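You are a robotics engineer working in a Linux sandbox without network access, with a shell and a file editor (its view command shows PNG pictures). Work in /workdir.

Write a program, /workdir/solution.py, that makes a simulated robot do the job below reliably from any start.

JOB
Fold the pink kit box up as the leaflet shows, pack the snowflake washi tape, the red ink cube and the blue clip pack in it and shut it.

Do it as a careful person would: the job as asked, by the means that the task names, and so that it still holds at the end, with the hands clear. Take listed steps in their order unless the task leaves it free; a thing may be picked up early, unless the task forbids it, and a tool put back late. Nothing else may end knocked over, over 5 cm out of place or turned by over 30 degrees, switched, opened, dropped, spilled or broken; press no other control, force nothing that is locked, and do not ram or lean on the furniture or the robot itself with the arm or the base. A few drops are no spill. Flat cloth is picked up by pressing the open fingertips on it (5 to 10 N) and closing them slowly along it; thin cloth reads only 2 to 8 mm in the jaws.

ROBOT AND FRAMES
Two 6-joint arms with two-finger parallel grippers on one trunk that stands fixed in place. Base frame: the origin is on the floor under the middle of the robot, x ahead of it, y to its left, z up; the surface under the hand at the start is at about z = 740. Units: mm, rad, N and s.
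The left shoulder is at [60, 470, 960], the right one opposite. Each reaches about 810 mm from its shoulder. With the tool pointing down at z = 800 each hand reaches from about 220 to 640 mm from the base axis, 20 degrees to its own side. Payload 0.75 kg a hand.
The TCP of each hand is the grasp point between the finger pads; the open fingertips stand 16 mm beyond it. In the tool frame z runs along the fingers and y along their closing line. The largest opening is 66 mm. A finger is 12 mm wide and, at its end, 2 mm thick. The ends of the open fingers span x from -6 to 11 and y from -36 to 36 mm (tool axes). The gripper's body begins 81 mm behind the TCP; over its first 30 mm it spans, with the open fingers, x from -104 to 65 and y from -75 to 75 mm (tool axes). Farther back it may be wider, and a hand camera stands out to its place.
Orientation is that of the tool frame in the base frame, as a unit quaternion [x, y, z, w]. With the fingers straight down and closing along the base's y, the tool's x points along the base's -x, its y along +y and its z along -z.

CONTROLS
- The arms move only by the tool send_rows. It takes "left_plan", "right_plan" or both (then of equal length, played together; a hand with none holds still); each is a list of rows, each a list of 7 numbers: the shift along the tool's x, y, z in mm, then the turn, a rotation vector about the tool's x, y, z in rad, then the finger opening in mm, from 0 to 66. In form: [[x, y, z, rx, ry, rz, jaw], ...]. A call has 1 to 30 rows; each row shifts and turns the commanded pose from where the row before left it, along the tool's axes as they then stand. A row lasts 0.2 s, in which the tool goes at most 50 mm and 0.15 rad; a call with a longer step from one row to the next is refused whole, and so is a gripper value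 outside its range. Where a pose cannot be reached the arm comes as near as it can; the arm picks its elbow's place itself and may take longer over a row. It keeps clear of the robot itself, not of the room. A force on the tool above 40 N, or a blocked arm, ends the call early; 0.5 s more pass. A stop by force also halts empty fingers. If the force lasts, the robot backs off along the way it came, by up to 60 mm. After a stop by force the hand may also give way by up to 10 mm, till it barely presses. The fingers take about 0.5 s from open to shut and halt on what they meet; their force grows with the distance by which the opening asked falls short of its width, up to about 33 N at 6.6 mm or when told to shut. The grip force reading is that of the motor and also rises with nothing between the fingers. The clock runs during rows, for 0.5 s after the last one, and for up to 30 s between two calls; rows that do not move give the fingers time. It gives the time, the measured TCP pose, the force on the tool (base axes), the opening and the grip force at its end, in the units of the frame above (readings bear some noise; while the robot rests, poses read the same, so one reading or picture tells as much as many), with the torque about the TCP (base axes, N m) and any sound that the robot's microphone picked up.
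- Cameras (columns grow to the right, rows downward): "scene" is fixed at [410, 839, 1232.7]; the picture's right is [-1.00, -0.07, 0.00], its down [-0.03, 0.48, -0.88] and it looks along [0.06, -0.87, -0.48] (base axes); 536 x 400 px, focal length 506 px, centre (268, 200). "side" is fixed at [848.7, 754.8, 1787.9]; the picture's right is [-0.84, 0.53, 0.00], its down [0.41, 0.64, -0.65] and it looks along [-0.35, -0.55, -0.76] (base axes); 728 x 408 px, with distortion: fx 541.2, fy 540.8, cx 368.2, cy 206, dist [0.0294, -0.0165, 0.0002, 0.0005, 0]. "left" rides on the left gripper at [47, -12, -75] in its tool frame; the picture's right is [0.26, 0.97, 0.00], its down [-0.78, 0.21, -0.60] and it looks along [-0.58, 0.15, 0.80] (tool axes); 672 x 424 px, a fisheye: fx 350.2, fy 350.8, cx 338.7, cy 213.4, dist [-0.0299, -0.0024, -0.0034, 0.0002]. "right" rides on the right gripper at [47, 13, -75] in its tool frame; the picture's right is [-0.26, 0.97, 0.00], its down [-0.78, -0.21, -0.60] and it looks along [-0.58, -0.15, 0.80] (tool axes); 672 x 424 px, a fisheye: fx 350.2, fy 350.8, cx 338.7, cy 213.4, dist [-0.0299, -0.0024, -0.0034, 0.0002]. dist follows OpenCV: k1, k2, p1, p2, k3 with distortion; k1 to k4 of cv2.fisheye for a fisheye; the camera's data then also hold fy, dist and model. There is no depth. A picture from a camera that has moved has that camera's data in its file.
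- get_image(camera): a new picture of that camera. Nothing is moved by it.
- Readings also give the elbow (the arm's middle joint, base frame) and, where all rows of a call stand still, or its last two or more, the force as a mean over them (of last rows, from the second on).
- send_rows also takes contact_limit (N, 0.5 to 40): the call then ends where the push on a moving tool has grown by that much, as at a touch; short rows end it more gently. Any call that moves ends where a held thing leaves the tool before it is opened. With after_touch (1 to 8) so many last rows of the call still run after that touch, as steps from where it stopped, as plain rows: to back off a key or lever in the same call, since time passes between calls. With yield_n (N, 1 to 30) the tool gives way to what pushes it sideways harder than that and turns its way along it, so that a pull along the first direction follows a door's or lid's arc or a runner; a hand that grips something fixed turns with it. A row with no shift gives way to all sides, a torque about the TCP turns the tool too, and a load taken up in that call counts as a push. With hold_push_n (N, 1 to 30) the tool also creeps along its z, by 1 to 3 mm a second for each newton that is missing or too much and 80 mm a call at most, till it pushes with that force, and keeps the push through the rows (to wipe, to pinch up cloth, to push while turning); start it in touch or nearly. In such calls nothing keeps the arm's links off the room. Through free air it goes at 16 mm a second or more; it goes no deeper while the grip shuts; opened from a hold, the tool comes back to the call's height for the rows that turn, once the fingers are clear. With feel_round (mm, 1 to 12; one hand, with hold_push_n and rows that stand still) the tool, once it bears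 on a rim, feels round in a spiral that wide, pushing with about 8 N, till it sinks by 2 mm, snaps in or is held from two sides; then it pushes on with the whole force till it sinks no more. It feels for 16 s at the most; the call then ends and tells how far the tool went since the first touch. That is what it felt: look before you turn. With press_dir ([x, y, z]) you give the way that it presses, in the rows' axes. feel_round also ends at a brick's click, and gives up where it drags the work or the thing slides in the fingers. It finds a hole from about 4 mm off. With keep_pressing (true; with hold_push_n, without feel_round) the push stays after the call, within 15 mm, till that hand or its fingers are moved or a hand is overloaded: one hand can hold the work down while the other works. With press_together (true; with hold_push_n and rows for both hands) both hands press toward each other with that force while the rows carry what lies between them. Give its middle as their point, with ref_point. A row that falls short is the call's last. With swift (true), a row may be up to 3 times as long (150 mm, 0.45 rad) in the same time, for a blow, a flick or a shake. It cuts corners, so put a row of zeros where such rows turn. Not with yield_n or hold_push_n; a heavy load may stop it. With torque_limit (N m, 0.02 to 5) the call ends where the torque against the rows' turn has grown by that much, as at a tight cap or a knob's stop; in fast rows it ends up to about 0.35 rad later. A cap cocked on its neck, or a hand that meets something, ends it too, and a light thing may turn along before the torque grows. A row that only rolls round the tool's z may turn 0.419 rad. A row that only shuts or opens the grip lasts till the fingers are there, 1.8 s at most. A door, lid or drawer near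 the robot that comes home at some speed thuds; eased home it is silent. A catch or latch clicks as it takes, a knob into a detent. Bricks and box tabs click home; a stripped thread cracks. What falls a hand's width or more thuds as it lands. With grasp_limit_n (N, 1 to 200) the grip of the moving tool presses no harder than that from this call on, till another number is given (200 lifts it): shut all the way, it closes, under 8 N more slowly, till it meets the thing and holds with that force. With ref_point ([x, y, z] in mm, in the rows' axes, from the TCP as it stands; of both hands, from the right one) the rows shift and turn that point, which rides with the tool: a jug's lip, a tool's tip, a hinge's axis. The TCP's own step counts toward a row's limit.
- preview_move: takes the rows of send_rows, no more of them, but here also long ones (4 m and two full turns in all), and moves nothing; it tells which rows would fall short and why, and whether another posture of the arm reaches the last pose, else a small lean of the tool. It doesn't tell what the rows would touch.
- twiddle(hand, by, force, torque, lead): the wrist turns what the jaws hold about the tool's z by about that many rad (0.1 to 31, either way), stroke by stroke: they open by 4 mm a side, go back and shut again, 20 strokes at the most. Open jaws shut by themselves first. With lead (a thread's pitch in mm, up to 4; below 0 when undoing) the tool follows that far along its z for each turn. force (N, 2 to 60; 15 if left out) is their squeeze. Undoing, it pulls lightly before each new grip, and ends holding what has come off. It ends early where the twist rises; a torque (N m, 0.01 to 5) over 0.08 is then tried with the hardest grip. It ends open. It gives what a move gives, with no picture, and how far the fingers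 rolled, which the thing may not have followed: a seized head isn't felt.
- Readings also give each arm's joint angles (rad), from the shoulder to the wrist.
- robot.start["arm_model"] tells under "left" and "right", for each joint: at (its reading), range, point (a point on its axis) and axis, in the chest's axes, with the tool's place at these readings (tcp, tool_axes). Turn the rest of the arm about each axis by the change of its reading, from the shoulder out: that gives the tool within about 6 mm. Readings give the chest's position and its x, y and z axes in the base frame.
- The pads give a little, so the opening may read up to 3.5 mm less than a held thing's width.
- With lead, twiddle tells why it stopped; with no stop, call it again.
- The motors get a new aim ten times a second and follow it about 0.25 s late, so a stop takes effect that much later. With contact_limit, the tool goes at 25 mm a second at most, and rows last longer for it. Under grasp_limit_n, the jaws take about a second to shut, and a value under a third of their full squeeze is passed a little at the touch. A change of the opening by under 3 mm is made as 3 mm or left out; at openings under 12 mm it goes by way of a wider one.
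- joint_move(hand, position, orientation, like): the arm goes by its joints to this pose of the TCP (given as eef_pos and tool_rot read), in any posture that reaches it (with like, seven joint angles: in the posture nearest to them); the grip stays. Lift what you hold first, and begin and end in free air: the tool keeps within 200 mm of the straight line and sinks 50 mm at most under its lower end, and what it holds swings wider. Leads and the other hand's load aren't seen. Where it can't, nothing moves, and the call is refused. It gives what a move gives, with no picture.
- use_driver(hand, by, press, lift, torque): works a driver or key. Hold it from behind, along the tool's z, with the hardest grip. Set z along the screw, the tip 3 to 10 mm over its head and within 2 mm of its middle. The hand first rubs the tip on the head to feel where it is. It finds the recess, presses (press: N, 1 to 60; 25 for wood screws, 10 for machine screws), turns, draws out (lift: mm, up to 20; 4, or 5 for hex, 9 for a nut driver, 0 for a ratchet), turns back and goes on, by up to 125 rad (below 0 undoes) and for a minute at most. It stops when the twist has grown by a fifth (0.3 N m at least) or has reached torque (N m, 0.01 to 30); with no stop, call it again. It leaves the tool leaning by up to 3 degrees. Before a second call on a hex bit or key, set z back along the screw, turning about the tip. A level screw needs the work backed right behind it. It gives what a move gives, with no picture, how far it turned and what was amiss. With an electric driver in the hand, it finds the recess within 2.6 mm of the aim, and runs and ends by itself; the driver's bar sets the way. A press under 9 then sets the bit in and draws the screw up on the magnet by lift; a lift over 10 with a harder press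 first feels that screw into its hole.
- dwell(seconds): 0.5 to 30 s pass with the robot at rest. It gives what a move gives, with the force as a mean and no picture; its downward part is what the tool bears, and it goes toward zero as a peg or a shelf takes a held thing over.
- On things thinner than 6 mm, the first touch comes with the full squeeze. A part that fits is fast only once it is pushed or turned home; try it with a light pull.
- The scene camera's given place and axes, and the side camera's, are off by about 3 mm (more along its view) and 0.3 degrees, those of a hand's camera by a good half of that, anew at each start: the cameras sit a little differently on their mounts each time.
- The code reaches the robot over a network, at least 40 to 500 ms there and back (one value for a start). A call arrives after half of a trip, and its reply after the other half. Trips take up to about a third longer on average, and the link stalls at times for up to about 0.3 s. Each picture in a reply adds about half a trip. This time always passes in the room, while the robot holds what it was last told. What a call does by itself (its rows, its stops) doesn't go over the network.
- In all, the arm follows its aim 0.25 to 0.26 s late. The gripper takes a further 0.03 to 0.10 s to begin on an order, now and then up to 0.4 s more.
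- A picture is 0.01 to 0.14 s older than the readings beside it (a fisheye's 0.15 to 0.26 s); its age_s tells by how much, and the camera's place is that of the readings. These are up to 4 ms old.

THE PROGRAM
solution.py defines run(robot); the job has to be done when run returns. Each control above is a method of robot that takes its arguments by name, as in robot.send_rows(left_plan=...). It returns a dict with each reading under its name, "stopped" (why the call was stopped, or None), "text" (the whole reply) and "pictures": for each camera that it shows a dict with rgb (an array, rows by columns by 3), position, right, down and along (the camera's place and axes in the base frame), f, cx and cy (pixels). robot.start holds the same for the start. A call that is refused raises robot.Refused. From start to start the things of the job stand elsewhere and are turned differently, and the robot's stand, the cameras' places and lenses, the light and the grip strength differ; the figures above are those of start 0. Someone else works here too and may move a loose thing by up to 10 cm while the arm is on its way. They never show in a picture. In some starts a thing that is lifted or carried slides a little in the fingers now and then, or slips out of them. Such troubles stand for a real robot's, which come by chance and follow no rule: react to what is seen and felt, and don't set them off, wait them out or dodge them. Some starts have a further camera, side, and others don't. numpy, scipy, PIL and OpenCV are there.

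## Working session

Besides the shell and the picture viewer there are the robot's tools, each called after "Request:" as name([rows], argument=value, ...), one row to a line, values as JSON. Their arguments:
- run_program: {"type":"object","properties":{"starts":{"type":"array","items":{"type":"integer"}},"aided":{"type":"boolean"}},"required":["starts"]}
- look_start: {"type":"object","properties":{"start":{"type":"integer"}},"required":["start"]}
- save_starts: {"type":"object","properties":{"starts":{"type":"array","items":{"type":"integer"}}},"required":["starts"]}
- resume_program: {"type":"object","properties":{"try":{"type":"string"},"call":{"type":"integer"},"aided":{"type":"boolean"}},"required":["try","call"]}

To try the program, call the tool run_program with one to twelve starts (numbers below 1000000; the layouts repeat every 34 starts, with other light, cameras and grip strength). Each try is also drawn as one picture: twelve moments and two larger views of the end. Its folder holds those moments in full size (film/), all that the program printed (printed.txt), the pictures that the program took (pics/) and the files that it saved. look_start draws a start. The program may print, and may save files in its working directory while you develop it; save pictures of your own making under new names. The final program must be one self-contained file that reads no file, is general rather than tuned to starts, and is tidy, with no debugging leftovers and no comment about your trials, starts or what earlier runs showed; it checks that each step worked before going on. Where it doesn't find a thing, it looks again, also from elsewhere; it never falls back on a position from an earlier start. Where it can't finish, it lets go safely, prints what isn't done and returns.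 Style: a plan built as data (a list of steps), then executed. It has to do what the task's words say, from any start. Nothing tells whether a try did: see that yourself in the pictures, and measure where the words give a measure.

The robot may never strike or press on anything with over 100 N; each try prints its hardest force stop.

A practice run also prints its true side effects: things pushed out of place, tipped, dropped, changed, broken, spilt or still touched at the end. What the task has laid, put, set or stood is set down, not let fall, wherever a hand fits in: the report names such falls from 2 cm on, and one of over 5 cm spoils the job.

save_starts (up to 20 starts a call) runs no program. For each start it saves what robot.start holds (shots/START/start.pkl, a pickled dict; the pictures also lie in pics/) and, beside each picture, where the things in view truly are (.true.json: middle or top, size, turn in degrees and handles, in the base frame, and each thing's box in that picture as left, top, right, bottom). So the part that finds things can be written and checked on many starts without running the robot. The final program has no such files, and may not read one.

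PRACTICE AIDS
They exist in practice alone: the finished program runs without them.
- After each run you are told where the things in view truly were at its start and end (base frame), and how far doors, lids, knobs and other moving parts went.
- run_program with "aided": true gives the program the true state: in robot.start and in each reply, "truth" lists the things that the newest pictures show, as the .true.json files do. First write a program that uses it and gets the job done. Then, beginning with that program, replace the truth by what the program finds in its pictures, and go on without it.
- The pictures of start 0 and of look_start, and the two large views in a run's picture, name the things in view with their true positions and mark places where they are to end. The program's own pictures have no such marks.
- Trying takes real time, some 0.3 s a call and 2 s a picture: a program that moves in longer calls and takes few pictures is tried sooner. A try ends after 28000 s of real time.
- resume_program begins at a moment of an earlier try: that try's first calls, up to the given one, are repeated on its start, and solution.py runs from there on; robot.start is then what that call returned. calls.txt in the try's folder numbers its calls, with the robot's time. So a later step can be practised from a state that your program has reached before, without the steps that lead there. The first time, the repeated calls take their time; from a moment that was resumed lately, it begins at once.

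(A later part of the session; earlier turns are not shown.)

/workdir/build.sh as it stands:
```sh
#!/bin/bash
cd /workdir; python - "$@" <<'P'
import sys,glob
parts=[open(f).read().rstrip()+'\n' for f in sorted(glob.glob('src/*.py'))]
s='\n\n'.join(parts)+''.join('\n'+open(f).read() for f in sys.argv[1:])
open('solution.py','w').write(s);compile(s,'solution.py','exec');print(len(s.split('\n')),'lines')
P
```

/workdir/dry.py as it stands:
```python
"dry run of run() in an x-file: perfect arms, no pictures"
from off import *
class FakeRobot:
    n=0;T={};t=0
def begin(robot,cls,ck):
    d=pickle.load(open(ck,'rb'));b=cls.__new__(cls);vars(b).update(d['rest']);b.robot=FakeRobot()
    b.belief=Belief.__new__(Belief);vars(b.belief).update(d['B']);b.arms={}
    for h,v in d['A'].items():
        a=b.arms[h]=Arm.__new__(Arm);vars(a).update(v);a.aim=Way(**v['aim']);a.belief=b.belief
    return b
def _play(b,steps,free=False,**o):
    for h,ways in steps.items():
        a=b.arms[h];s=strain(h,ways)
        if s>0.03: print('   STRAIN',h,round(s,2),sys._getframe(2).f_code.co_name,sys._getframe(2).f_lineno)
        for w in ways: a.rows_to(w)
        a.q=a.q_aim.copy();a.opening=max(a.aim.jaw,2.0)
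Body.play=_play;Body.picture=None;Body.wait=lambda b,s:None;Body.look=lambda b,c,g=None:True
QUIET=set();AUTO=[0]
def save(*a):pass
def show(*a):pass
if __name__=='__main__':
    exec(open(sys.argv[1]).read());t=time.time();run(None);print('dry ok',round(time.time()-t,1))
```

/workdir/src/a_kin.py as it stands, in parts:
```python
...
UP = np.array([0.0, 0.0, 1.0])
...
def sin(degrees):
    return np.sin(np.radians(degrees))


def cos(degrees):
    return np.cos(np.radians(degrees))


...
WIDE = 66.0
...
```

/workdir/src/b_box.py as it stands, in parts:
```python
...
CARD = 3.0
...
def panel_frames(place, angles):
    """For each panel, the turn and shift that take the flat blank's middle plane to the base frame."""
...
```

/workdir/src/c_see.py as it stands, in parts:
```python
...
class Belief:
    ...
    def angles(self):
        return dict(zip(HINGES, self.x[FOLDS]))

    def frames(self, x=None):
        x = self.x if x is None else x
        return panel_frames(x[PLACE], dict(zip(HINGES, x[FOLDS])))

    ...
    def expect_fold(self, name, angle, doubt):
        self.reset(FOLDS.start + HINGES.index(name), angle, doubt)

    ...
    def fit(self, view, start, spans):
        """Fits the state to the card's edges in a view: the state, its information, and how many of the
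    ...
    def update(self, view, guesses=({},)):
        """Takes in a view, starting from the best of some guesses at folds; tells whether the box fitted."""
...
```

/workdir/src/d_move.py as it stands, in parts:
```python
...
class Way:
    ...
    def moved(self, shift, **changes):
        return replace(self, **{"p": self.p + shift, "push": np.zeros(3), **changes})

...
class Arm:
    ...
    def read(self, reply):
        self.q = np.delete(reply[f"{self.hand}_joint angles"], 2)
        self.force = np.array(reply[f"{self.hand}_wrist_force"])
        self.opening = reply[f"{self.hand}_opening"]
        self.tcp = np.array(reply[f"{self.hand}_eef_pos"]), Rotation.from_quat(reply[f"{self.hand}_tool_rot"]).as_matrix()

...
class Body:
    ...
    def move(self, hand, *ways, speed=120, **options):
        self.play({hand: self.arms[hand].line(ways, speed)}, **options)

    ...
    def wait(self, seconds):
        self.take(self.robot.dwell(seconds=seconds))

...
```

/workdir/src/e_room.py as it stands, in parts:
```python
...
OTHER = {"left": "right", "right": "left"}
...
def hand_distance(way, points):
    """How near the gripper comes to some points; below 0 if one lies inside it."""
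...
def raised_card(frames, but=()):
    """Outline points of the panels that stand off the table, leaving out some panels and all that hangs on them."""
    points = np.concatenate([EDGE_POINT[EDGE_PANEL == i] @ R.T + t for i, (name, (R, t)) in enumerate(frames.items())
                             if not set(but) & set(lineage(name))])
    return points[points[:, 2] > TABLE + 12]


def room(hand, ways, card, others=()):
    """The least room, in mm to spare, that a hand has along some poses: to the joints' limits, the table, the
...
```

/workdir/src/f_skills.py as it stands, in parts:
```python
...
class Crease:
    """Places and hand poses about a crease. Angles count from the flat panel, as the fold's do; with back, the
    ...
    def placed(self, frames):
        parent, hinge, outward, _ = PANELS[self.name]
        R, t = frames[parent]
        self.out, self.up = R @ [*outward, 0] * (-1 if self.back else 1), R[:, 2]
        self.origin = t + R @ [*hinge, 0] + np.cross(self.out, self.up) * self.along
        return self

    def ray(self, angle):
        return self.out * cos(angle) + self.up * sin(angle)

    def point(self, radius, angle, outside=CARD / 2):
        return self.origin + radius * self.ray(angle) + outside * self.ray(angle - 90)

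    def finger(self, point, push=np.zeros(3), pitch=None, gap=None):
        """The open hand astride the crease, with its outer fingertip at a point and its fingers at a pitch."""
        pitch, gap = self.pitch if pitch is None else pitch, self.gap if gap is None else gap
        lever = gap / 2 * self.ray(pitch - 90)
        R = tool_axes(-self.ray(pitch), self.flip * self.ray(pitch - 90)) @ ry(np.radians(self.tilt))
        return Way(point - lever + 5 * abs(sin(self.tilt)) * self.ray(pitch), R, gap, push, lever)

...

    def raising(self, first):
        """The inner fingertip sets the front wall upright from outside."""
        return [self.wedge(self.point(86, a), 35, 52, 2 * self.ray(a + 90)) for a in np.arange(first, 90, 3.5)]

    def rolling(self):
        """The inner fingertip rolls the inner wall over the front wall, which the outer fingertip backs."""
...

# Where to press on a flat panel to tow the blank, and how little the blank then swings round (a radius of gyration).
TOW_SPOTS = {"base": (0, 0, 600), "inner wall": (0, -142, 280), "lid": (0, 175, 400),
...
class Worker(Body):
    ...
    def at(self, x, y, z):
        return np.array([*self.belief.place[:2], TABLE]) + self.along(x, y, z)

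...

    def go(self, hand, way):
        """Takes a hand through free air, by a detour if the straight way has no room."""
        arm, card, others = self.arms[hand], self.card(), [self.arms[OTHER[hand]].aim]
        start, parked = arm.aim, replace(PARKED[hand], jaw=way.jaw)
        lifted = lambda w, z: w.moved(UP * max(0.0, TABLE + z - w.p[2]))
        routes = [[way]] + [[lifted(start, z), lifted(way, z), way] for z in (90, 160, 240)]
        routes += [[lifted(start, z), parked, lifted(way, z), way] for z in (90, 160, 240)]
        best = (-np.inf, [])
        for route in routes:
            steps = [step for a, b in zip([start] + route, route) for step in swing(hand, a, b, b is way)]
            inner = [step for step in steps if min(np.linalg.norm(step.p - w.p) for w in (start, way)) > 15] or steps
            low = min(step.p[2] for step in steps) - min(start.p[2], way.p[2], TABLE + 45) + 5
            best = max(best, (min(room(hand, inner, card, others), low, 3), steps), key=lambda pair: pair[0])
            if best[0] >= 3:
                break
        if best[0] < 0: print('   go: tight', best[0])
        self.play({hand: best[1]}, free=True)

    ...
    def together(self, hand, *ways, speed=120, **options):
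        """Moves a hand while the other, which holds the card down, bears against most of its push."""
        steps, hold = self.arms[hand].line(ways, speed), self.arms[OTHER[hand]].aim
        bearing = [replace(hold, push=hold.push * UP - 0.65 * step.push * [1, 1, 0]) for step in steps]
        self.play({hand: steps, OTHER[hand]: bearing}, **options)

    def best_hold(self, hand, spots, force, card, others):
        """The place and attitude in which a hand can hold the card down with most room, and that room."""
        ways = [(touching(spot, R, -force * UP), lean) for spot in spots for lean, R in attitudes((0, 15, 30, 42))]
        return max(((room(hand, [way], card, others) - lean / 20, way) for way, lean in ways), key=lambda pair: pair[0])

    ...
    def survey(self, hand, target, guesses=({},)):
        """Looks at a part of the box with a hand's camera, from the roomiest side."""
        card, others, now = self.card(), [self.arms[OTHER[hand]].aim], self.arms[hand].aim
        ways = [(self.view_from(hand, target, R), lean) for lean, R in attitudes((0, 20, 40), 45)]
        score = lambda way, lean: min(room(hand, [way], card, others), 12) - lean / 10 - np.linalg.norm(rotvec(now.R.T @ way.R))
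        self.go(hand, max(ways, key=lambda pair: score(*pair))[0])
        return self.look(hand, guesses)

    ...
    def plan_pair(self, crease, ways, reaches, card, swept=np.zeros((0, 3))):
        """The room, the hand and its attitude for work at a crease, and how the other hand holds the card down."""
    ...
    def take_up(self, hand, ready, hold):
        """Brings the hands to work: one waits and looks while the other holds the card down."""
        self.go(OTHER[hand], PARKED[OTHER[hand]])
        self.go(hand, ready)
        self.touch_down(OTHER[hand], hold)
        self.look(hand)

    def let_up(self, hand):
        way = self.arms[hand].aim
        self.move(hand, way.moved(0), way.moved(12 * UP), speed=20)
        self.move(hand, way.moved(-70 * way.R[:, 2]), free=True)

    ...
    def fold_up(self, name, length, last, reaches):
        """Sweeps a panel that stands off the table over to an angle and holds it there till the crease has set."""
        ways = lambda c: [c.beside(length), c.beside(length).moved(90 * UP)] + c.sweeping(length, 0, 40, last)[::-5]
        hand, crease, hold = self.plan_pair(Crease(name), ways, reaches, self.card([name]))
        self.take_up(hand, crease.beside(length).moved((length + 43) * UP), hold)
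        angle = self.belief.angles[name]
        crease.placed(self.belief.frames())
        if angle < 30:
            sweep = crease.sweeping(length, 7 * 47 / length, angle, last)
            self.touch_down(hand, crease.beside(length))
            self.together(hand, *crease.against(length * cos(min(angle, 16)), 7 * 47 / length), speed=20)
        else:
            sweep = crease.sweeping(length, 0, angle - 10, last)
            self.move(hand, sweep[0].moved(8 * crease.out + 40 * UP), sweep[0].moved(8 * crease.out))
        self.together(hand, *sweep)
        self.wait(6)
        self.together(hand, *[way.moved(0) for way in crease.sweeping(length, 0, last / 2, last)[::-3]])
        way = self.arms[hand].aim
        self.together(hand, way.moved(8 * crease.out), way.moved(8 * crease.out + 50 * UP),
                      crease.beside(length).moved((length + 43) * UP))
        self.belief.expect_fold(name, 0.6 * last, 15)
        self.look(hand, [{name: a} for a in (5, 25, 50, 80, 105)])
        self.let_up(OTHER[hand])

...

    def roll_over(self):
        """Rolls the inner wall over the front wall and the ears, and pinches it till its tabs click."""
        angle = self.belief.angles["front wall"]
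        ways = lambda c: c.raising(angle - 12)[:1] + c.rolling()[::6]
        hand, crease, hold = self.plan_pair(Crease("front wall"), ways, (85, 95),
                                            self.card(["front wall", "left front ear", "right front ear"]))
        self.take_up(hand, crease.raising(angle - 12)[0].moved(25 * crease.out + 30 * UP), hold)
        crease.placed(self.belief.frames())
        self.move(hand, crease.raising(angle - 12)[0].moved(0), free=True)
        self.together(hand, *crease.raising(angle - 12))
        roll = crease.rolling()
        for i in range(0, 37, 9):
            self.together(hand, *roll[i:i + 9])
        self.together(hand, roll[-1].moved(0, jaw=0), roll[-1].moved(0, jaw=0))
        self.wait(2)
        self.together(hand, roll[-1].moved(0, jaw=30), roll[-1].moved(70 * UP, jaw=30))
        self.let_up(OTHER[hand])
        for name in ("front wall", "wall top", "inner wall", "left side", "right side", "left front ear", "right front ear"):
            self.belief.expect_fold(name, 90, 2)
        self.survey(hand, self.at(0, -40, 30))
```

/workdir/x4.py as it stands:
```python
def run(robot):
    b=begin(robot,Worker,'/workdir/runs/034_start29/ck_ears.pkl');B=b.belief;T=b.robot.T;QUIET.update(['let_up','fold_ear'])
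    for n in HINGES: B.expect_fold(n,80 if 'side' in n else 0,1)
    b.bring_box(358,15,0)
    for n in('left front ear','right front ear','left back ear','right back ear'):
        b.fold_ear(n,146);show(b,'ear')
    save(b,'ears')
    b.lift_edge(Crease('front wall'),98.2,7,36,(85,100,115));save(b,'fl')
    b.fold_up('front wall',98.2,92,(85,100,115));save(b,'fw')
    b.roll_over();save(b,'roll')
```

Request:
resume_program(try="034_start29", call=249, aided=true)

```text
start 29: the program crashed; ended at 944 s after 124 calls; force stops 1, the hardest at 40 N; side effects: kb board was pushed out of place; kit box is still touched; kit box inner is still touched; kit box left side is still touched; picture: runs/036_start29/film.png
truly, at the start (base frame, mm): pink kit box middle [396.0, 140.0, 741.0], turned -16.0 degrees; snowflake washi tape middle [475.0, -236.0, 757.0], turned -97.0 degrees; pink kit box inside top [396.0, 142.0, 743.0], turned -16.0 degrees; red ink cube middle [400.0, -213.0, 757.0], turned 71.0 degrees; blue clip pack middle [336.0, -166.0, 757.0], turned 57.0 degrees; goods board middle [403.0, -205.0, 744.0], turned 63.0 degrees; pink kit box front wall middle [371.0, 53.0, 741.0], turned to -0.0 degrees (shut 90.0, open 0.0); pink kit box left front ear middle [275.0, 78.0, 741.0], turned to -0.0 degrees (shut 90.0, open 0.0); pink kit box wall top middle [364.0, 27.0, 741.0], turned to -0.0 degrees (shut 90.0, open 0.0); pink kit box inner wall middle [357.0, 2.0, 741.0], turned to 0.0 degrees (shut 90.0, open 0.0); pink kit box left side middle [299.0, 167.0, 741.0], turned to -0.0 degrees (shut 90.0, open 0.0); pink kit box right front ear middle [467.0, 24.0, 741.0], turned to -0.0 degrees (shut 90.0, open 0.0); pink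 kit box back wall middle [420.0, 227.0, 741.0], turned to -0.0 degrees (shut 90.0, open 0.0); pink kit box right side middle [492.0, 113.0, 741.0], turned to -0.0 degrees (shut 90.0, open 0.0); pink kit box left back ear middle [324.0, 254.0, 741.0], turned to 0.0 degrees (shut 90.0, open 0.0); pink kit box right back ear middle [516.0, 200.0, 741.0], turned to 0.0 degrees (shut 90.0, open 0.0)
truly, at the end (base frame, mm): pink kit box middle [368.0, 18.0, 741.0], turned 3.0 degrees; snowflake washi tape middle [474.0, -326.0, 757.0], turned -93.0 degrees; pink kit box inside top [367.0, 20.0, 743.0], turned 3.0 degrees; red ink cube middle [398.0, -304.0, 757.0], turned 75.0 degrees; blue clip pack middle [331.0, -263.0, 757.0], turned 61.0 degrees; pink kit box inner wall middle [370.0, -31.0, 815.0], turned to 11.0 degrees (shut 90.0, open 0.0); pink kit box wall top middle [370.0, -45.0, 792.0], turned to 18.0 degrees (shut 90.0, open 0.0); pink kit box front wall middle [370.0, -47.0, 765.0], turned to 93.0 degrees (shut 90.0, open 0.0); pink kit box left back ear middle [311.0, 80.0, 768.0], turned to 86.3 degrees (shut 90.0, open 0.0); pink kit box right front ear middle [423.0, -35.0, 770.0], turned to 105.1 degrees (shut 90.0, open 0.0); pink kit box back wall middle [363.0, 108.0, 742.0], turned to 0.1 degrees (shut 90.0, open 0.0); pink kit box left side middle [288.0, 14.0, 765.0], turned to 82.2 degrees (shut 90.0, open 0.0); pink kit box right back ear middle [420.0, 85.0, 770.0], turned to 85.9 degrees (shut 90.0, open 0.0); pink kit box left front ear middle [316.0, -35.0, 768.0], turned to 115.0 degrees (shut 90.0, open 0.0); pink kit box right side middle [448.0, 22.0, 765.0], turned to 79.0 degrees (shut 90.0, open 0.0); pink kit box lid middle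 [360.0, 193.0, 742.0], turned to -0.1 degrees (shut 90.0, open 0.0)
truly, parts that move: pink kit box front wall turns from 90 (shut) to 0 (open) degrees: -0 at the start, -2.4 to 93 on the way, 93 at the end; pink kit box left front ear turns from 90 (shut) to 0 (open) degrees: -0 at the start, -1.3 to 146.1 on the way, 115 at the end; pink kit box wall top turns from 90 (shut) to 0 (open) degrees: -0 at the start, -0 to 18 on the way, 18 at the end; pink kit box inner wall turns from 90 (shut) to 0 (open) degrees: 0 at the start, 0 to 12.6 on the way, 11 at the end; pink kit box left side turns from 90 (shut) to 0 (open) degrees: -0 at the start, -0 to 90.3 on the way, 82.2 at the end; pink kit box right front ear turns from 90 (shut) to 0 (open) degrees: -0 at the start, -1.3 to 145 on the way, 105.1 at the end; pink kit box back wall turns from 90 (shut) to 0 (open) degrees: -0 at the start, -2.7 to 0.2 on the way, 0.1 at the end; pink kit box right side turns from 90 (shut) to 0 (open) degrees: -0 at the start, -0 to 89.8 on the way, 79 at the end
[359.1  14.1  -0.9] lfe=61/86
== fl call 344 t 856
   plan 6 right Crease(name='front wall', back=False, along=0.0, flip=-1, pitch=76.0, gap=40.0, tilt=22) [-0.  -0.5 -0.9]
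   look 350 right ok (92, 132) [359.2  13.7  -0.9] lfe=61/86
354 fold_up:1031 r 362,11,-1 fw=6 |@1,-146,7 e 1,-2,1 F -1,-6,6 o40.3
356 fold_up:1035 r 362,11,-1 fw=87 lfe=89 wt=7 iw=6 rfe=89 |@0,-46,94 e 0,0,1 F -4,-5,0 o40.3
358 fold_up:1037 r 362,11,-1 fw=49 lfe=86 wt=1 iw=1 rfe=85 |@1,-110,68 e 1,1,0 F 3,3,-0 o40.1
359 fold_up:1039 r 362,11,-1  |@1,-154,148 e 1,0,-0 F 4,2,-0 o40.1
   look 360 right ok (80, 105) [359.3  13.9  -0.9] lfe=61/86
== fw call 362 t 912
   plan 2 right Crease(name='front wall', back=False, along=0.0, flip=-1, pitch=76.0, gap=40.0, tilt=22) [ 0.7 -0.  -0.7]
   look 369 right ok (51, 50) [359.3  13.9  -0.9] lfe=61/86
371 roll_over:1084 r 361,11,-1 fw=86 lfe=89 wt=3 iw=2 rfe=89 |@-2,-88,66 e -2,1,-1 F -2,-4,1 o51.8
372 roll_over:1087 r 361,11,-1 fw=93 lfe=111 wt=17 iw=13 rfe=105 |@-1,-63,64 e -1,-2,3 F -7,-14,13 o52.3
   ! 373 left joints allow a turn about the tool's z of: [0.349, -5.585] | right joints allow a turn about the tool's z of: [3.142, -2.793] | stops so far: 1, the hardest at 40 N | stopped in row 8 (right hand): the force on the tool passed its limit at 40 N (the readings are from after the stop); the commanded pose is now the measured o
373 roll_over:1087 r 368,18,3 lfe=115 wt=18 iw=11 |@8,-58,66 e 0,0,0 F 1,-1,1 o52.1
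Traceback (most recent call last):
  File "solution.py", line 1180, in run
    b.roll_over();save(b,'roll')
    ~~~~~~~~~~~^^
  File "solution.py", line 1087, in roll_over
    self.together(hand, *roll[i:i + 9])
    ~~~~~~~~~~~~~^^^^^^^^^^^^^^^^^^^^^^
  File "solution.py", line 876, in together
    self.play({hand: steps, OTHER[hand]: bearing}, **options)
    ~~~~~~~~~^^^^^^^^^^^^^^^^^^^^^^^^^^^^^^^^^^^^^^^^^^^^^^^^
  File "solution.py", line 1164, in _pl
    try: _play(b,steps,free,**o)
         ~~~~~^^^^^^^^^^^^^^^^^^
  File "solution.py", line 631, in play
    raise Trouble(f"the move was stopped: {reply['stopped']}")
<run_path>.Trouble: the move was stopped: stopped in row 8 (right hand): the force on the tool passed its limit at 40 N (the readings are from after the stop); the commanded pose is now the measured one
```

```bash
cd /workdir; head -40 runs/036_start29/printed.txt | cut -c1-170; ls runs/036_start29/film; ls runs/036_start29/ck*
```

```text
   look 256 scene ok (166, 221) [366.   15.   -0.7] 
   look 258 left ok (151, 150) [362.2  13.3  -0.9] 
   plan 22 Crease(name='left front ear', back=False, along=0.0, flip=1, pitch=76.0, gap=40.0, tilt=0) [-0.2 -0.4 -0.9] [  2.1 135.    4.9]
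   look 264 right ok (68, 69) [361.7  14.1  -1.1] 
   look 275 right ok (211, 242) [361.4  13.5  -1.1] lfe=45/86
275 ear 363,11,-1 lfe=86 ls=82 rfe=-1 rs=79 rbe=1 rlw=1
   plan 17 Crease(name='right front ear', back=False, along=0.0, flip=1, pitch=76.0, gap=40.0, tilt=0) [ 0.  0. -1.] [  2.6 135.    3. ]
   look 281 right ok (169, 183) [361.5  13.7  -1.1] lfe=61/86
   look 292 right ok (225, 261) [361.5  13.6  -1.1] lfe=61/86
292 ear 363,10,-1 rfe=85
   plan 22 Crease(name='left back ear', back=False, along=0.0, flip=-1, pitch=76.0, gap=40.0, tilt=0) [-0.2  0.4 -0.9] [  -2.6 -135.     4.9]
   look 298 left ok (114, 114) [361.2  13.4  -1. ] lfe=61/86
   look 309 left ok (251, 287) [361.   13.3  -1. ] lfe=61/86
309 ear 362,10,-1 lbe=86
   plan 26 Crease(name='right back ear', back=False, along=0.0, flip=-1, pitch=76.0, gap=40.0, tilt=0) [ 0.  0. -1.] [  -2.3 -135.     3. ]
   look 315 left ok (144, 146) [360.6  13.4  -0.9] lfe=61/86
   look 326 left ok (270, 310) [360.6  13.4  -0.9] lfe=61/86
326 ear 362,10,-1 fw=-1 rbe=86
== ears call 326 t 814
   plan 30 right Crease(name='front wall', back=False, along=0.0, flip=1, pitch=76.0, gap=40.0, tilt=0) [ 0.  0. -1.]
   look 333 right ok (105, 113) [360.4  13.5  -0.9] lfe=61/86
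337 lift_edge:1003 r 362,10,-1 fw=-0 |@0,-145,6 e 0,1,1 F 1,-8,1 o41.0
338 lift_edge:1006 r 362,10,-1 fw=25 wt=12 iw=11 |@-1,-125,60 e -1,3,-2 F 2,-4,-2 o40.6
339 lift_edge:1007 r 362,10,-1 fw=16 wt=5 iw=5 |@-5,-134,28 e -5,9,3 F 1,-2,2 o40.3
340 lift_edge:1008 r 362,10,-1 fw=9 wt=1 iw=1 |@-1,-153,64 e -1,-0,-1 F 0,0,-2 o40.1
   look 344 right ok (148, 147) [359.1  14.1  -0.9] lfe=61/86
== fl call 344 t 856
   plan 6 right Crease(name='front wall', back=False, along=0.0, flip=-1, pitch=76.0, gap=40.0, tilt=22) [-0.  -0.5 -0.9]
   look 350 right ok (92, 132) [359.2  13.7  -0.9] lfe=61/86
354 fold_up:1031 r 362,11,-1 fw=6 |@1,-146,7 e 1,-2,1 F -1,-6,6 o40.3
356 fold_up:1035 r 362,11,-1 fw=87 lfe=89 wt=7 iw=6 rfe=89 |@0,-46,94 e 0,0,1 F -4,-5,0 o40.3
358 fold_up:1037 r 362,11,-1 fw=49 lfe=86 wt=1 iw=1 rfe=85 |@1,-110,68 e 1,1,0 F 3,3,-0 o40.1
359 fold_up:1039 r 362,11,-1  |@1,-154,148 e 1,0,-0 F 4,2,-0 o40.1
   look 360 right ok (80, 105) [359.3  13.9  -0.9] lfe=61/86
== fw call 362 t 912
   plan 2 right Crease(name='front wall', back=False, along=0.0, flip=-1, pitch=76.0, gap=40.0, tilt=22) [ 0.7 -0.  -0.7]
   look 369 right ok (51, 50) [359.3  13.9  -0.9] lfe=61/86
371 roll_over:1084 r 361,11,-1 fw=86 lfe=89 wt=3 iw=2 rfe=89 |@-2,-88,66 e -2,1,-1 F -2,-4,1 o51.8
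372 roll_over:1087 r 361,11,-1 fw=93 lfe=111 wt=17 iw=13 rfe=105 |@-1,-63,64 e -1,-2,3 F -7,-14,13 o52.3
   ! 373 left joints allow a turn about the tool's z of: [0.349, -5.585] | right joints allow a turn about the tool's z of: [3.142, -2.793] | stops so far: 1, the hardest
00_598s.png
01_614s.png
02_647s.png
03_681s.png
04_722s.png
05_761s.png
06_761s.png
07_803s.png
08_847s.png
09_896s.png
10_944s.png
11_944s.png
runs/036_start29/ck_ears.pkl
runs/036_start29/ck_fl.pkl
runs/036_start29/ck_fw.pkl
```

View /workdir/runs/036_start29/film.png

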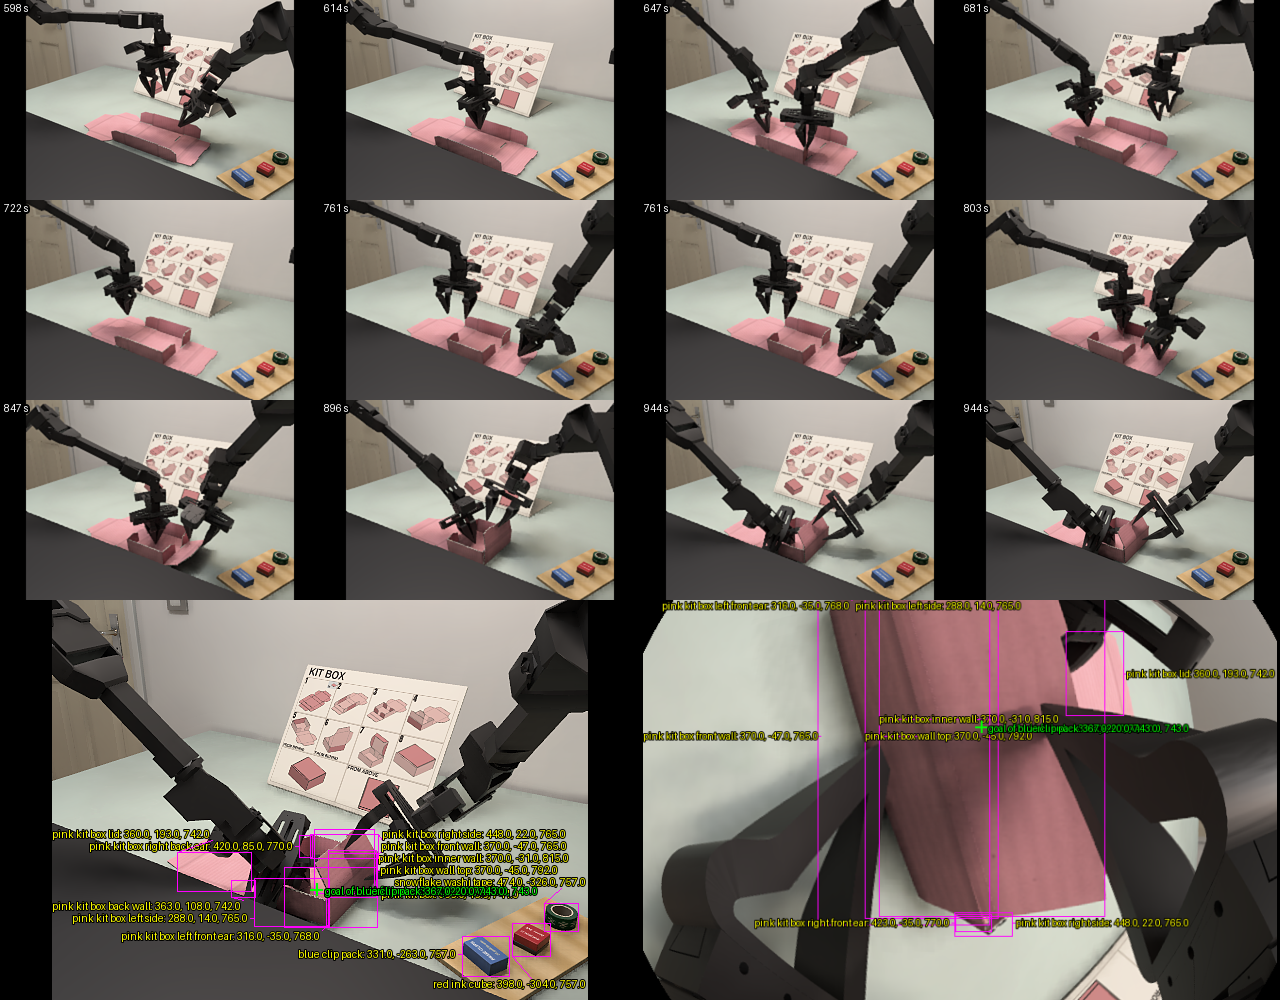

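```bash
cd /workdir
cat > t17.py <<'P'
from dry import *
b=begin(None,Worker,'/workdir/runs/036_start29/ck_fw.pkl');B=b.belief;B.expect_fold('left front ear',86,2)
def swept(Ts):
    return np.concatenate([raised_card(panel_frames(B.place,{**B.angles,'front wall':90,'wall top':min(T,90),'inner wall':max(T-90,0)})) for T in Ts])
card=b.card(["front wall", "left front ear", "right front ear"])
ways = lambda c: c.raising(49 - 12)[:1] + c.rolling()[::6]
hand,c,hold=b.plan_pair(Crease("front wall"), ways, (85, 95),card)
print('holder to inner wall',[round(hand_distance(hold,swept([T]))) for T in(0,20,30,45,60,90)])
for flip in(1,-1):
  for tilt in(-22,0,10,22):
    c=Crease('front wall',flip=flip,tilt=tilt).placed(B.frames());W=ways(c)
    o=[]
    for reach in(85,100,115):
        r,h=b.best_hold('left',[c.point(reach,180)],20,swept((0,30,60,90)),W);o.append(f"{r:.0f} {h.R[:,2]}")
    print(flip,tilt,[round(room('right',[w],card)) for w in W],*o)
P
python t17.py
```

```text
   plan 1 right Crease(name='front wall', back=False, along=0.0, flip=-1, pitch=76.0, gap=40.0, tilt=22) [ 0.67 -0.   -0.74]
holder to inner wall [5, 5, 5, -1, -9, 0]
1 -22 [6, 30, 24, 12, 2, 13, 30, 19] -1 [ 0.43 -0.25 -0.87] -6 [-0.   -0.5  -0.87] 1 [-0.   -0.67 -0.74]
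1 0 [13, 30, 30, 30, 29, 19, 30, 30] -8 [-0.   -0.5  -0.87] -6 [-0.   -0.5  -0.87] 2 [-0.   -0.67 -0.74]
1 10 [10, 30, 29, 18, 11, 6, 30, 30] -1 [-0.   -0.5  -0.87] -6 [-0.   -0.26 -0.97] 2 [-0.   -0.67 -0.74]
1 22 [4, 7, 8, 0, -110, -110, 13, 20] -1 [-0.43 -0.25 -0.87] -4 [-0.26  0.   -0.97] 2 [-0.   -0.67 -0.74]
-1 -22 [6, 18, 13, 6, -103, -110, 23, 30] -1 [-0.   -0.5  -0.87] -6 [-0.   -0.5  -0.87] 1 [-0.   -0.5  -0.87]
-1 0 [13, 30, 30, 30, 30, 30, 30, 30] -8 [-0.   -0.5  -0.87] -6 [-0.   -0.5  -0.87] 2 [-0.   -0.67 -0.74]
-1 10 [10, 30, 30, 30, 30, 30, 30, 30] -4 [ 0.43 -0.25 -0.87] -6 [-0.   -0.5  -0.87] 2 [-0.   -0.67 -0.74]
-1 22 [4, 30, 30, 30, 30, 30, 28, 16] -2 [ 0.5  -0.   -0.87] -5 [ 0.26 -0.   -0.97] 2 [-0.   -0.67 -0.74]
```

```bash
cd /workdir; python - <<'P'
s=open('src/f_skills.py').read()
s=s.replace('''    def go(self, hand, way):''','''    def swept(self, *folds):
        """Points of raised card in each of some states of folding."""
        return np.concatenate([raised_card(panel_frames(self.belief.place, {**self.belief.angles, **fold})) for fold in folds])

    def go(self, hand, way):''')
s=s.replace("reaches, self.card([name]))\n","reaches, self.card([name]),\n                                            self.swept({name: last}, {name: 0.8 * last}))\n")
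s=s.replace('''ways, (85, 95),
                                            self.card(["front wall", "left front ear", "right front ear"]))''','''ways, (157, 163),
                                            self.card(["front wall", "left front ear", "right front ear"]))''')
s=s.replace('''        self.belief.expect_fold(name, 0.6 * last, 15)
        self.belief.expect_fold(side, self.belief.angles[side], 4)
        self.survey(hand, self.at(0, 50 * end, 30), [{name: a} for a in (5, 45, 80, 100)])''','''        self.belief.expect_fold(name, 0.59 * last, 1.5)
        self.belief.expect_fold(side, self.belief.angles[side], 3)''')
open('src/f_skills.py','w').write(s)
P
cat > x4.py <<'P'
def run(robot):
    b=begin(robot,Worker,'/workdir/runs/036_start29/ck_fw.pkl');B=b.belief;T=b.robot.T;QUIET.update(['let_up','fold_ear'])
    B.expect_fold('left front ear',86,1)
    b.roll_over();save(b,'roll')
P
python dry.py x4.py 2>&1 | tail -4|cut -c1-200; ./build.sh harness.py x4.py
```

```text
   plan 14 right Crease(name='front wall', back=False, along=0.0, flip=-1, pitch=76.0, gap=40.0, tilt=0) [-0.13 -0.22 -0.97]
dry ok 0.9
1179 lines
```

Request:
resume_program(try="036_start29", call=362, aided=true)

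```text
start 29: the program ran to its end; ended at 959 s after 20 calls; force stops 0; side effects: kb board was pushed out of place; picture: runs/037_start29/film.png
truly, at the start (base frame, mm): pink kit box middle [396.0, 140.0, 741.0], turned -16.0 degrees; snowflake washi tape middle [475.0, -236.0, 757.0], turned -97.0 degrees; pink kit box inside top [396.0, 142.0, 743.0], turned -16.0 degrees; red ink cube middle [400.0, -213.0, 757.0], turned 71.0 degrees; blue clip pack middle [336.0, -166.0, 757.0], turned 57.0 degrees; goods board middle [403.0, -205.0, 744.0], turned 63.0 degrees; pink kit box front wall middle [371.0, 53.0, 741.0], turned to -0.0 degrees (shut 90.0, open 0.0); pink kit box left front ear middle [275.0, 78.0, 741.0], turned to -0.0 degrees (shut 90.0, open 0.0); pink kit box wall top middle [364.0, 27.0, 741.0], turned to -0.0 degrees (shut 90.0, open 0.0); pink kit box inner wall middle [357.0, 2.0, 741.0], turned to 0.0 degrees (shut 90.0, open 0.0); pink kit box left side middle [299.0, 167.0, 741.0], turned to -0.0 degrees (shut 90.0, open 0.0); pink kit box right front ear middle [467.0, 24.0, 741.0], turned to -0.0 degrees (shut 90.0, open 0.0); pink kit box back wall middle [420.0, 227.0, 741.0], turned to -0.0 degrees (shut 90.0, open 0.0); pink kit box right side middle [492.0, 113.0, 741.0], turned to -0.0 degrees (shut 90.0, open 0.0); pink kit box left back ear middle [324.0, 254.0, 741.0], turned to 0.0 degrees (shut 90.0, open 0.0); pink kit box right back ear middle [516.0, 200.0, 741.0], turned to 0.0 degrees (shut 90.0, open 0.0)
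truly, at the end (base frame, mm): pink kit box middle [357.0, 57.0, 742.0], turned -3.0 degrees; snowflake washi tape middle [474.0, -326.0, 757.0], turned -93.0 degrees; pink kit box inside top [357.0, 58.0, 743.0], turned -3.0 degrees; red ink cube middle [398.0, -304.0, 757.0], turned 74.0 degrees; blue clip pack middle [335.0, -254.0, 757.0], turned 61.0 degrees; pink kit box right back ear middle [427.0, 118.0, 775.0], turned to 85.5 degrees (shut 90.0, open 0.0); pink kit box back wall middle [362.0, 147.0, 742.0], turned to -0.0 degrees (shut 90.0, open 0.0); pink kit box left back ear middle [295.0, 125.0, 775.0], turned to 86.0 degrees (shut 90.0, open 0.0); pink kit box inner wall middle [352.0, -32.0, 815.0], turned to 1.5 degrees (shut 90.0, open 0.0); pink kit box right side middle [446.0, 52.0, 762.0], turned to 58.3 degrees (shut 90.0, open 0.0); pink kit box lid middle [367.0, 232.0, 741.0], turned to 0.0 degrees (shut 90.0, open 0.0); pink kit box left side middle [269.0, 61.0, 762.0], turned to 58.9 degrees (shut 90.0, open 0.0); pink kit box wall top middle [353.0, -25.0, 790.0], turned to 1.4 degrees (shut 90.0, open 0.0); pink kit box left front ear middle [290.0, -1.0, 777.0], turned to 93.2 degrees (shut 90.0, open 0.0); pink kit box right lid wing middle [456.0, 230.0, 742.0], turned to 1.2 degrees (shut 90.0, open 0.0); pink kit box right front ear middle [418.0, -8.0, 777.0], turned to 93.4 degrees (shut 90.0, open 0.0)
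truly, parts that move: pink kit box front wall turns from 90 (shut) to 0 (open) degrees: -0 at the start, -2.4 to 126.5 on the way, 85.6 at the end; pink kit box left front ear turns from 90 (shut) to 0 (open) degrees: -0 at the start, -1.3 to 157.9 on the way, 93.2 at the end; pink kit box wall top turns from 90 (shut) to 0 (open) degrees: -0 at the start, -0 to 14.8 on the way, 1.4 at the end; pink kit box inner wall turns from 90 (shut) to 0 (open) degrees: 0 at the start, 0 to 10.7 on the way, 1.5 at the end; pink kit box left side turns from 90 (shut) to 0 (open) degrees: -0 at the start, -0 to 90.3 on the way, 58.9 at the end; pink kit box right front ear turns from 90 (shut) to 0 (open) degrees: -0 at the start, -1.3 to 157.8 on the way, 93.4 at the end; pink kit box back wall turns from 90 (shut) to 0 (open) degrees: -0 at the start, -2.7 to 10 on the way, -0 at the end; pink kit box right side turns from 90 (shut) to 0 (open) degrees: -0 at the start, -0 to 89.8 on the way, 58.3 at the end
   plan 14 right Crease(name='front wall', back=False, along=0.0, flip=-1, pitch=76.0, gap=40.0, tilt=0) [-0.1 -0.2 -1. ]
   look 368 right ok (59, 58) [359.4  14.   -0.9] 
370 roll_over:1088 r 361,11,-1 z8 t6 fw=80 lfe=88 wt=2 iw=1 ls=82 rfe=87 bw=6 rs=80 lbe=86 rbe=86 rlw=1 |@-3,-86,63 e -3,1,-3 F -1,-3,1 o51.8
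371 roll_over:1091 r 361,12,-1 z12 t10 fw=100 lfe=132 wt=5 rfe=145 bw=10 rs=76 |@4,-64,55 e 4,-4,-5 F -2,-9,5 o51.6
372 roll_over:1091 r 362,11,-1 fw=111 lfe=155 wt=15 rfe=155 bw=-0 rs=63 |@22,-66,33 e 22,-18,-2 F -2,-15,11 o54.0
373 roll_over:1091 r 362,11,-1 fw=126 lfe=158 wt=13 iw=4 rfe=158 rs=41 |@21,-50,36 e 21,1,14 F 2,-4,15 o37.0
374 roll_over:1091 r 362,11,-1 fw=125 lfe=146 wt=2 iw=0 rfe=146 rs=36 |@21,-43,45 e 21,18,28 F 6,6,16 o13.9
375 roll_over:1091 r 362,11,-1 fw=122 lfe=143 rfe=143 rs=38 |@21,-44,47 e 21,19,30 F 6,6,18 o11.0
376 roll_over:1092 r 362,11,-1 fw=116 lfe=138 wt=1 rfe=138 rs=42 |@16,-49,40 e 16,15,23 F 5,4,15 o0.0
378 roll_over:1094 r 361,12,-1 z9 t7 fw=98 lfe=104 wt=4 iw=3 rfe=104 bw=7 |@3,-64,84 e 3,-1,-2 F -0,0,-0 o30.0
   look 382 right FAIL (1, 238) [359.4  14.   -0.9] rs=90/58 ls=90/59 fw=90/86 wt=90/1 iw=90/2
== roll call 382 t 959
```

```bash
cd /workdir
python - <<'P'
s=open('src/f_skills.py').read()
old=s[s.index('    def raising(self'):s.index('# Where to press on a flat')]
new='''    def inner_wall(self, wall, top, over, radius, outside=0.0):
        """A point of the inner wall, for folds of the front wall, of its top, and of top and inner wall together."""
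        return (self.point(47.1, wall, 0) + 6.7 * self.ray(wall + top) + radius * self.ray(wall + over)
                + outside * self.ray(wall + over - 90))

    def creasing(self, wall, over, jaw=0.0):
        """The fingers hold the inner wall by its faces."""
        return replace(self.finger(self.inner_wall(wall, over / 2, over, 22), pitch=wall + over, gap=0), jaw=jaw)

    def rolling(self, wall, over):
        """The inner fingertip takes the inner wall up and over the front wall, which the outer fingertip backs."""
        folds = [*np.linspace((wall - 8, over - 8), (90, 90), 18), *np.linspace((90, 95), (90, 180), 22)]
        ways = []
        for wall, over in folds:
            point = self.inner_wall(wall, np.interp(over, (0, 90, 130), (0, 60, 90)), over, 32, CARD / 2)
            pitch = np.interp(over, (90, 135, 180), (48, 68, 90))
            gap = 54 if over <= 90 else (CARD / 2 - (point - self.origin) @ self.out) / sin(pitch)
            push = np.interp(over, (50, 110), (0, 5)) * cos(wall + over) * self.up
            ways.append(self.finger(point + gap * self.ray(pitch - 90), push, pitch, gap))
        return [replace(way, lever=np.zeros(3)) for way in ways]


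'''
s=s.replace(old,new)
old=s[s.index('    def roll_over('):]
new='''    def crease_wall_top(self):
        """Pinches the inner wall and bends it on the front wall, which gives way outward meanwhile."""
        wall = self.belief.angles["front wall"]
        ways = lambda c: [c.creasing(*folds) for folds in np.linspace((wall, 0), (16, 102), 8)]
        near = lambda c: c.creasing(wall, 0, WIDE).moved(60 * c.ray(wall))
        hand, crease, hold = self.plan_pair(Crease("front wall"), lambda c: [near(c)] + ways(c), (160, 200), self.card(["front wall"]))
        self.take_up(hand, near(crease), hold)
        wall = self.belief.angles["front wall"]
        self.move(hand, crease.placed(self.belief.frames()).creasing(wall, 0, 36), speed=80, free=True)
        self.move(hand, *[crease.creasing(wall, 0)] * 3)
        self.move(hand, *ways(crease), speed=50)
        self.wait(5)
        self.move(hand, crease.creasing(25, 80), crease.creasing(32, 55), speed=50)
        self.move(hand, *[crease.creasing(32, 55, 36)] * 2, crease.creasing(32, 55, WIDE).moved(60 * UP))
        for name, angle in (("front wall", 33), ("wall top", 28), ("inner wall", 25)):
            self.belief.expect_fold(name, angle, 8)
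        self.let_up(OTHER[hand])
        self.survey(hand, self.at(0, -80, 30))

    def roll_over(self):
        """Rolls the inner wall over the front wall and the ears, and pinches it till its tabs click."""
        angles = self.belief.angles
        ways = lambda c: c.rolling(angles["front wall"], angles["wall top"] + angles["inner wall"])
        hand, crease, hold = self.plan_pair(Crease("front wall"), lambda c: ways(c)[::-4], (157, 163),
                                            self.card(["front wall", "left front ear", "right front ear"]))
        self.take_up(hand, ways(crease)[0].moved(20 * crease.out + 40 * UP), hold)
        roll = ways(crease.placed(self.belief.frames()))
        self.move(hand, roll[0].moved(10 * crease.out), roll[0].moved(0), free=True)
        for i in range(0, 40, 6):
            self.together(hand, *roll[i:i + 6])
        self.together(hand, roll[-1].moved(0, jaw=0), roll[-1].moved(0, jaw=0))
        self.wait(2)
        self.together(hand, roll[-1].moved(0, jaw=30), roll[-1].moved(0, jaw=30), roll[-1].moved(70 * UP, jaw=30))
        self.let_up(OTHER[hand])
        for name in ("front wall", "wall top", "inner wall", "left side", "right side", "left front ear", "right front ear"):
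            self.belief.expect_fold(name, 90, 2)
        self.survey(hand, self.at(0, -40, 30))
'''
s=s.replace(old,new)
open('src/f_skills.py','w').write(s)
P
cat > x4.py <<'P'
def run(robot):
    b=begin(robot,Worker,'/workdir/runs/036_start29/ck_fw.pkl');B=b.belief;T=b.robot.T;QUIET.update(['let_up','fold_ear'])
    B.expect_fold('left front ear',86,1)
    b.crease_wall_top();save(b,'top')
    b.roll_over();save(b,'roll')
P
python dry.py x4.py 2>&1 | tail -4|cut -c1-200; ./build.sh harness.py x4.py
```

```text
   plan 18 right Crease(name='front wall', back=False, along=0.0, flip=-1, pitch=76.0, gap=40.0, tilt=0) [ 0.  0. -1.]
   plan 29 right Crease(name='front wall', back=False, along=0.0, flip=-1, pitch=76.0, gap=40.0, tilt=0) [-0.13 -0.22 -0.97]
dry ok 1.3
1199 lines
```

Request:
resume_program(try="036_start29", call=362, aided=true)

```text
start 29: the program crashed; ended at 978 s after 27 calls; force stops 0; side effects: kb board was pushed out of place; kit box inner is still touched; kit box back is still touched; picture: runs/038_start29/film.png
truly, at the start (base frame, mm): pink kit box middle [396.0, 140.0, 741.0], turned -16.0 degrees; snowflake washi tape middle [475.0, -236.0, 757.0], turned -97.0 degrees; pink kit box inside top [396.0, 142.0, 743.0], turned -16.0 degrees; red ink cube middle [400.0, -213.0, 757.0], turned 71.0 degrees; blue clip pack middle [336.0, -166.0, 757.0], turned 57.0 degrees; goods board middle [403.0, -205.0, 744.0], turned 63.0 degrees; pink kit box front wall middle [371.0, 53.0, 741.0], turned to -0.0 degrees (shut 90.0, open 0.0); pink kit box left front ear middle [275.0, 78.0, 741.0], turned to -0.0 degrees (shut 90.0, open 0.0); pink kit box wall top middle [364.0, 27.0, 741.0], turned to -0.0 degrees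 (shut 90.0, open 0.0); pink kit box inner wall middle [357.0, 2.0, 741.0], turned to 0.0 degrees (shut 90.0, open 0.0); pink kit box left side middle [299.0, 167.0, 741.0], turned to -0.0 degrees (shut 90.0, open 0.0); pink kit box right front ear middle [467.0, 24.0, 741.0], turned to -0.0 degrees (shut 90.0, open 0.0); pink kit box back wall middle [420.0, 227.0, 741.0], turned to -0.0 degrees (shut 90.0, open 0.0); pink kit box right side middle [492.0, 113.0, 741.0], turned to -0.0 degrees (shut 90.0, open 0.0); pink kit box left back ear middle [324.0, 254.0, 741.0], turned to 0.0 degrees (shut 90.0, open 0.0); pink kit box right back ear middle [516.0, 200.0, 741.0], turned to 0.0 degrees (shut 90.0, open 0.0)
truly, at the end (base frame, mm): pink kit box middle [363.0, 12.0, 741.0], turned -1.0 degrees; snowflake washi tape middle [474.0, -326.0, 757.0], turned -93.0 degrees; pink kit box inside top [363.0, 14.0, 743.0], turned -1.0 degrees; red ink cube middle [398.0, -304.0, 757.0], turned 75.0 degrees; blue clip pack middle [331.0, -263.0, 757.0], turned 61.0 degrees; pink kit box wall top middle [362.0, -54.0, 792.0], turned to 9.8 degrees (shut 90.0, open 0.0); pink kit box inner wall middle [362.0, -32.0, 786.0], turned to 102.9 degrees (shut 90.0, open 0.0); pink kit box back wall middle [364.0, 102.0, 741.0], turned to -0.0 degrees (shut 90.0, open 0.0); pink kit box front wall middle [362.0, -55.0, 765.0], turned to 89.6 degrees (shut 90.0, open 0.0); pink kit box right front ear middle [413.0, -52.0, 769.0], turned to 89.8 degrees (shut 90.0, open 0.0); pink kit box left front ear middle [311.0, -51.0, 769.0], turned to 89.8 degrees (shut 90.0, open 0.0); pink kit box right back ear middle [417.0, 77.0, 769.0], turned to 85.8 degrees (shut 90.0, open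 0.0); pink kit box left back ear middle [310.0, 78.0, 768.0], turned to 86.3 degrees (shut 90.0, open 0.0); pink kit box lid middle [365.0, 187.0, 742.0], turned to 0.0 degrees (shut 90.0, open 0.0); pink kit box right side middle [443.0, 11.0, 765.0], turned to 81.4 degrees (shut 90.0, open 0.0); pink kit box left side middle [283.0, 13.0, 765.0], turned to 81.8 degrees (shut 90.0, open 0.0)
truly, parts that move: pink kit box front wall turns from 90 (shut) to 0 (open) degrees: -0 at the start, -0 to 90.8 on the way, 89.6 at the end; pink kit box left front ear turns from 90 (shut) to 0 (open) degrees: -0 at the start, -0 to 92.5 on the way, 89.8 at the end; pink kit box wall top turns from 90 (shut) to 0 (open) degrees: -0 at the start, -0 to 12.3 on the way, 9.8 at the end; pink kit box inner wall turns from 90 (shut) to 0 (open) degrees: 0 at the start, -0.1 to 103.1 on the way, 102.9 at the end; pink kit box left side turns from 90 (shut) to 0 (open) degrees: -0 at the start, -0 to 82 on the way, 81.8 at the end; pink kit box right front ear turns from 90 (shut) to 0 (open) degrees: -0 at the start, -0 to 91.8 on the way, 89.8 at the end; pink kit box back wall turns from 90 (shut) to 0 (open) degrees: -0 at the start, -0.1 to -0 on the way, -0 at the end; pink kit box right side turns from 90 (shut) to 0 (open) degrees: -0 at the start, -0 to 81.5 on the way, 81.4 at the end
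   plan 18 right Crease(name='front wall', back=False, along=0.0, flip=-1, pitch=76.0, gap=40.0, tilt=0) [ 0.  0. -1.]
   look 368 right ok (95, 98) [359.4  13.9  -0.9] 
370 crease_wa:1090 r 362,11,-1 fw=50 lfe=86 ls=82 rfe=85 rs=80 lbe=86 rbe=86 rlw=1 |@-1,-114,59 e -1,1,-1 F -3,-4,1 o1.9
371 crease_wa:1091 r 362,11,-1 fw=24 wt=12 iw=81 |@-2,-105,43 e -2,-1,2 F -5,-7,5 o1.9
373 crease_wa:1093 r 362,11,-1 fw=36 wt=2 iw=50 |@-1,-111,54 e -1,0,-0 F 0,2,-0 o1.9
374 crease_wa:1094 r 362,11,-1 fw=37 iw=47 |@2,-111,114 e 2,-0,-0 F -1,-1,-1 o66.0
   look 378 right ok (246, 271) [359.3  13.9  -0.8] fw=33/37 wt=26/1 iw=26/47
== top call 378 t 952
   plan 29 right Crease(name='front wall', back=False, along=0.0, flip=-1, pitch=76.0, gap=40.0, tilt=0) [-0.1 -0.2 -1. ]
   look 384 right ok (61, 67) [359.3  13.9  -0.8] wt=23/1 iw=28/47
386 roll_over:1110 r 362,11,-1 fw=52 |@-0,-117,53 e -0,-1,-1 F -0,-2,0 o54.0
387 roll_over:1110 r 362,11,-1 fw=78 lfe=87 wt=4 iw=58 rfe=87 |@1,-80,53 e 1,-2,-1 F -2,-3,2 o54.0
388 roll_over:1110 r 362,11,-1 fw=91 lfe=92 wt=10 iw=86 rfe=92 |@1,-50,33 e 1,-1,-2 F -1,-2,3 o54.2
   ! 389 left joints allow a turn about the tool's z of: [5.061, -0.873] | right joints allow a turn about the tool's z of: [2.793, -3.316] | stopped in row 6 (right hand): the held thing left the tool; the commanded pose is now the measured one
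389 roll_over:1110 r 363,12,-1 fw=90 lfe=90 iw=103 rfe=90 rs=82 |@3,-49,31 e 0,0,0 F -0,-0,2 o43.9
Traceback (most recent call last):
  File "solution.py", line 1198, in run
    b.roll_over();save(b,'roll')
    ~~~~~~~~~~~^^
  File "solution.py", line 1110, in roll_over
    self.together(hand, *roll[i:i + 6])
    ~~~~~~~~~~~~~^^^^^^^^^^^^^^^^^^^^^^
  File "solution.py", line 882, in together
    self.play({hand: steps, OTHER[hand]: bearing}, **options)
    ~~~~~~~~~^^^^^^^^^^^^^^^^^^^^^^^^^^^^^^^^^^^^^^^^^^^^^^^^
  File "solution.py", line 1187, in _pl
    try: _play(b,steps,free,**o)
         ~~~~~^^^^^^^^^^^^^^^^^^
  File "solution.py", line 631, in play
    raise Trouble(f"the move was stopped: {reply['stopped']}")
<run_path>.Trouble: the move was stopped: stopped in row 6 (right hand): the held thing left the tool; the commanded pose is now the measured one
```

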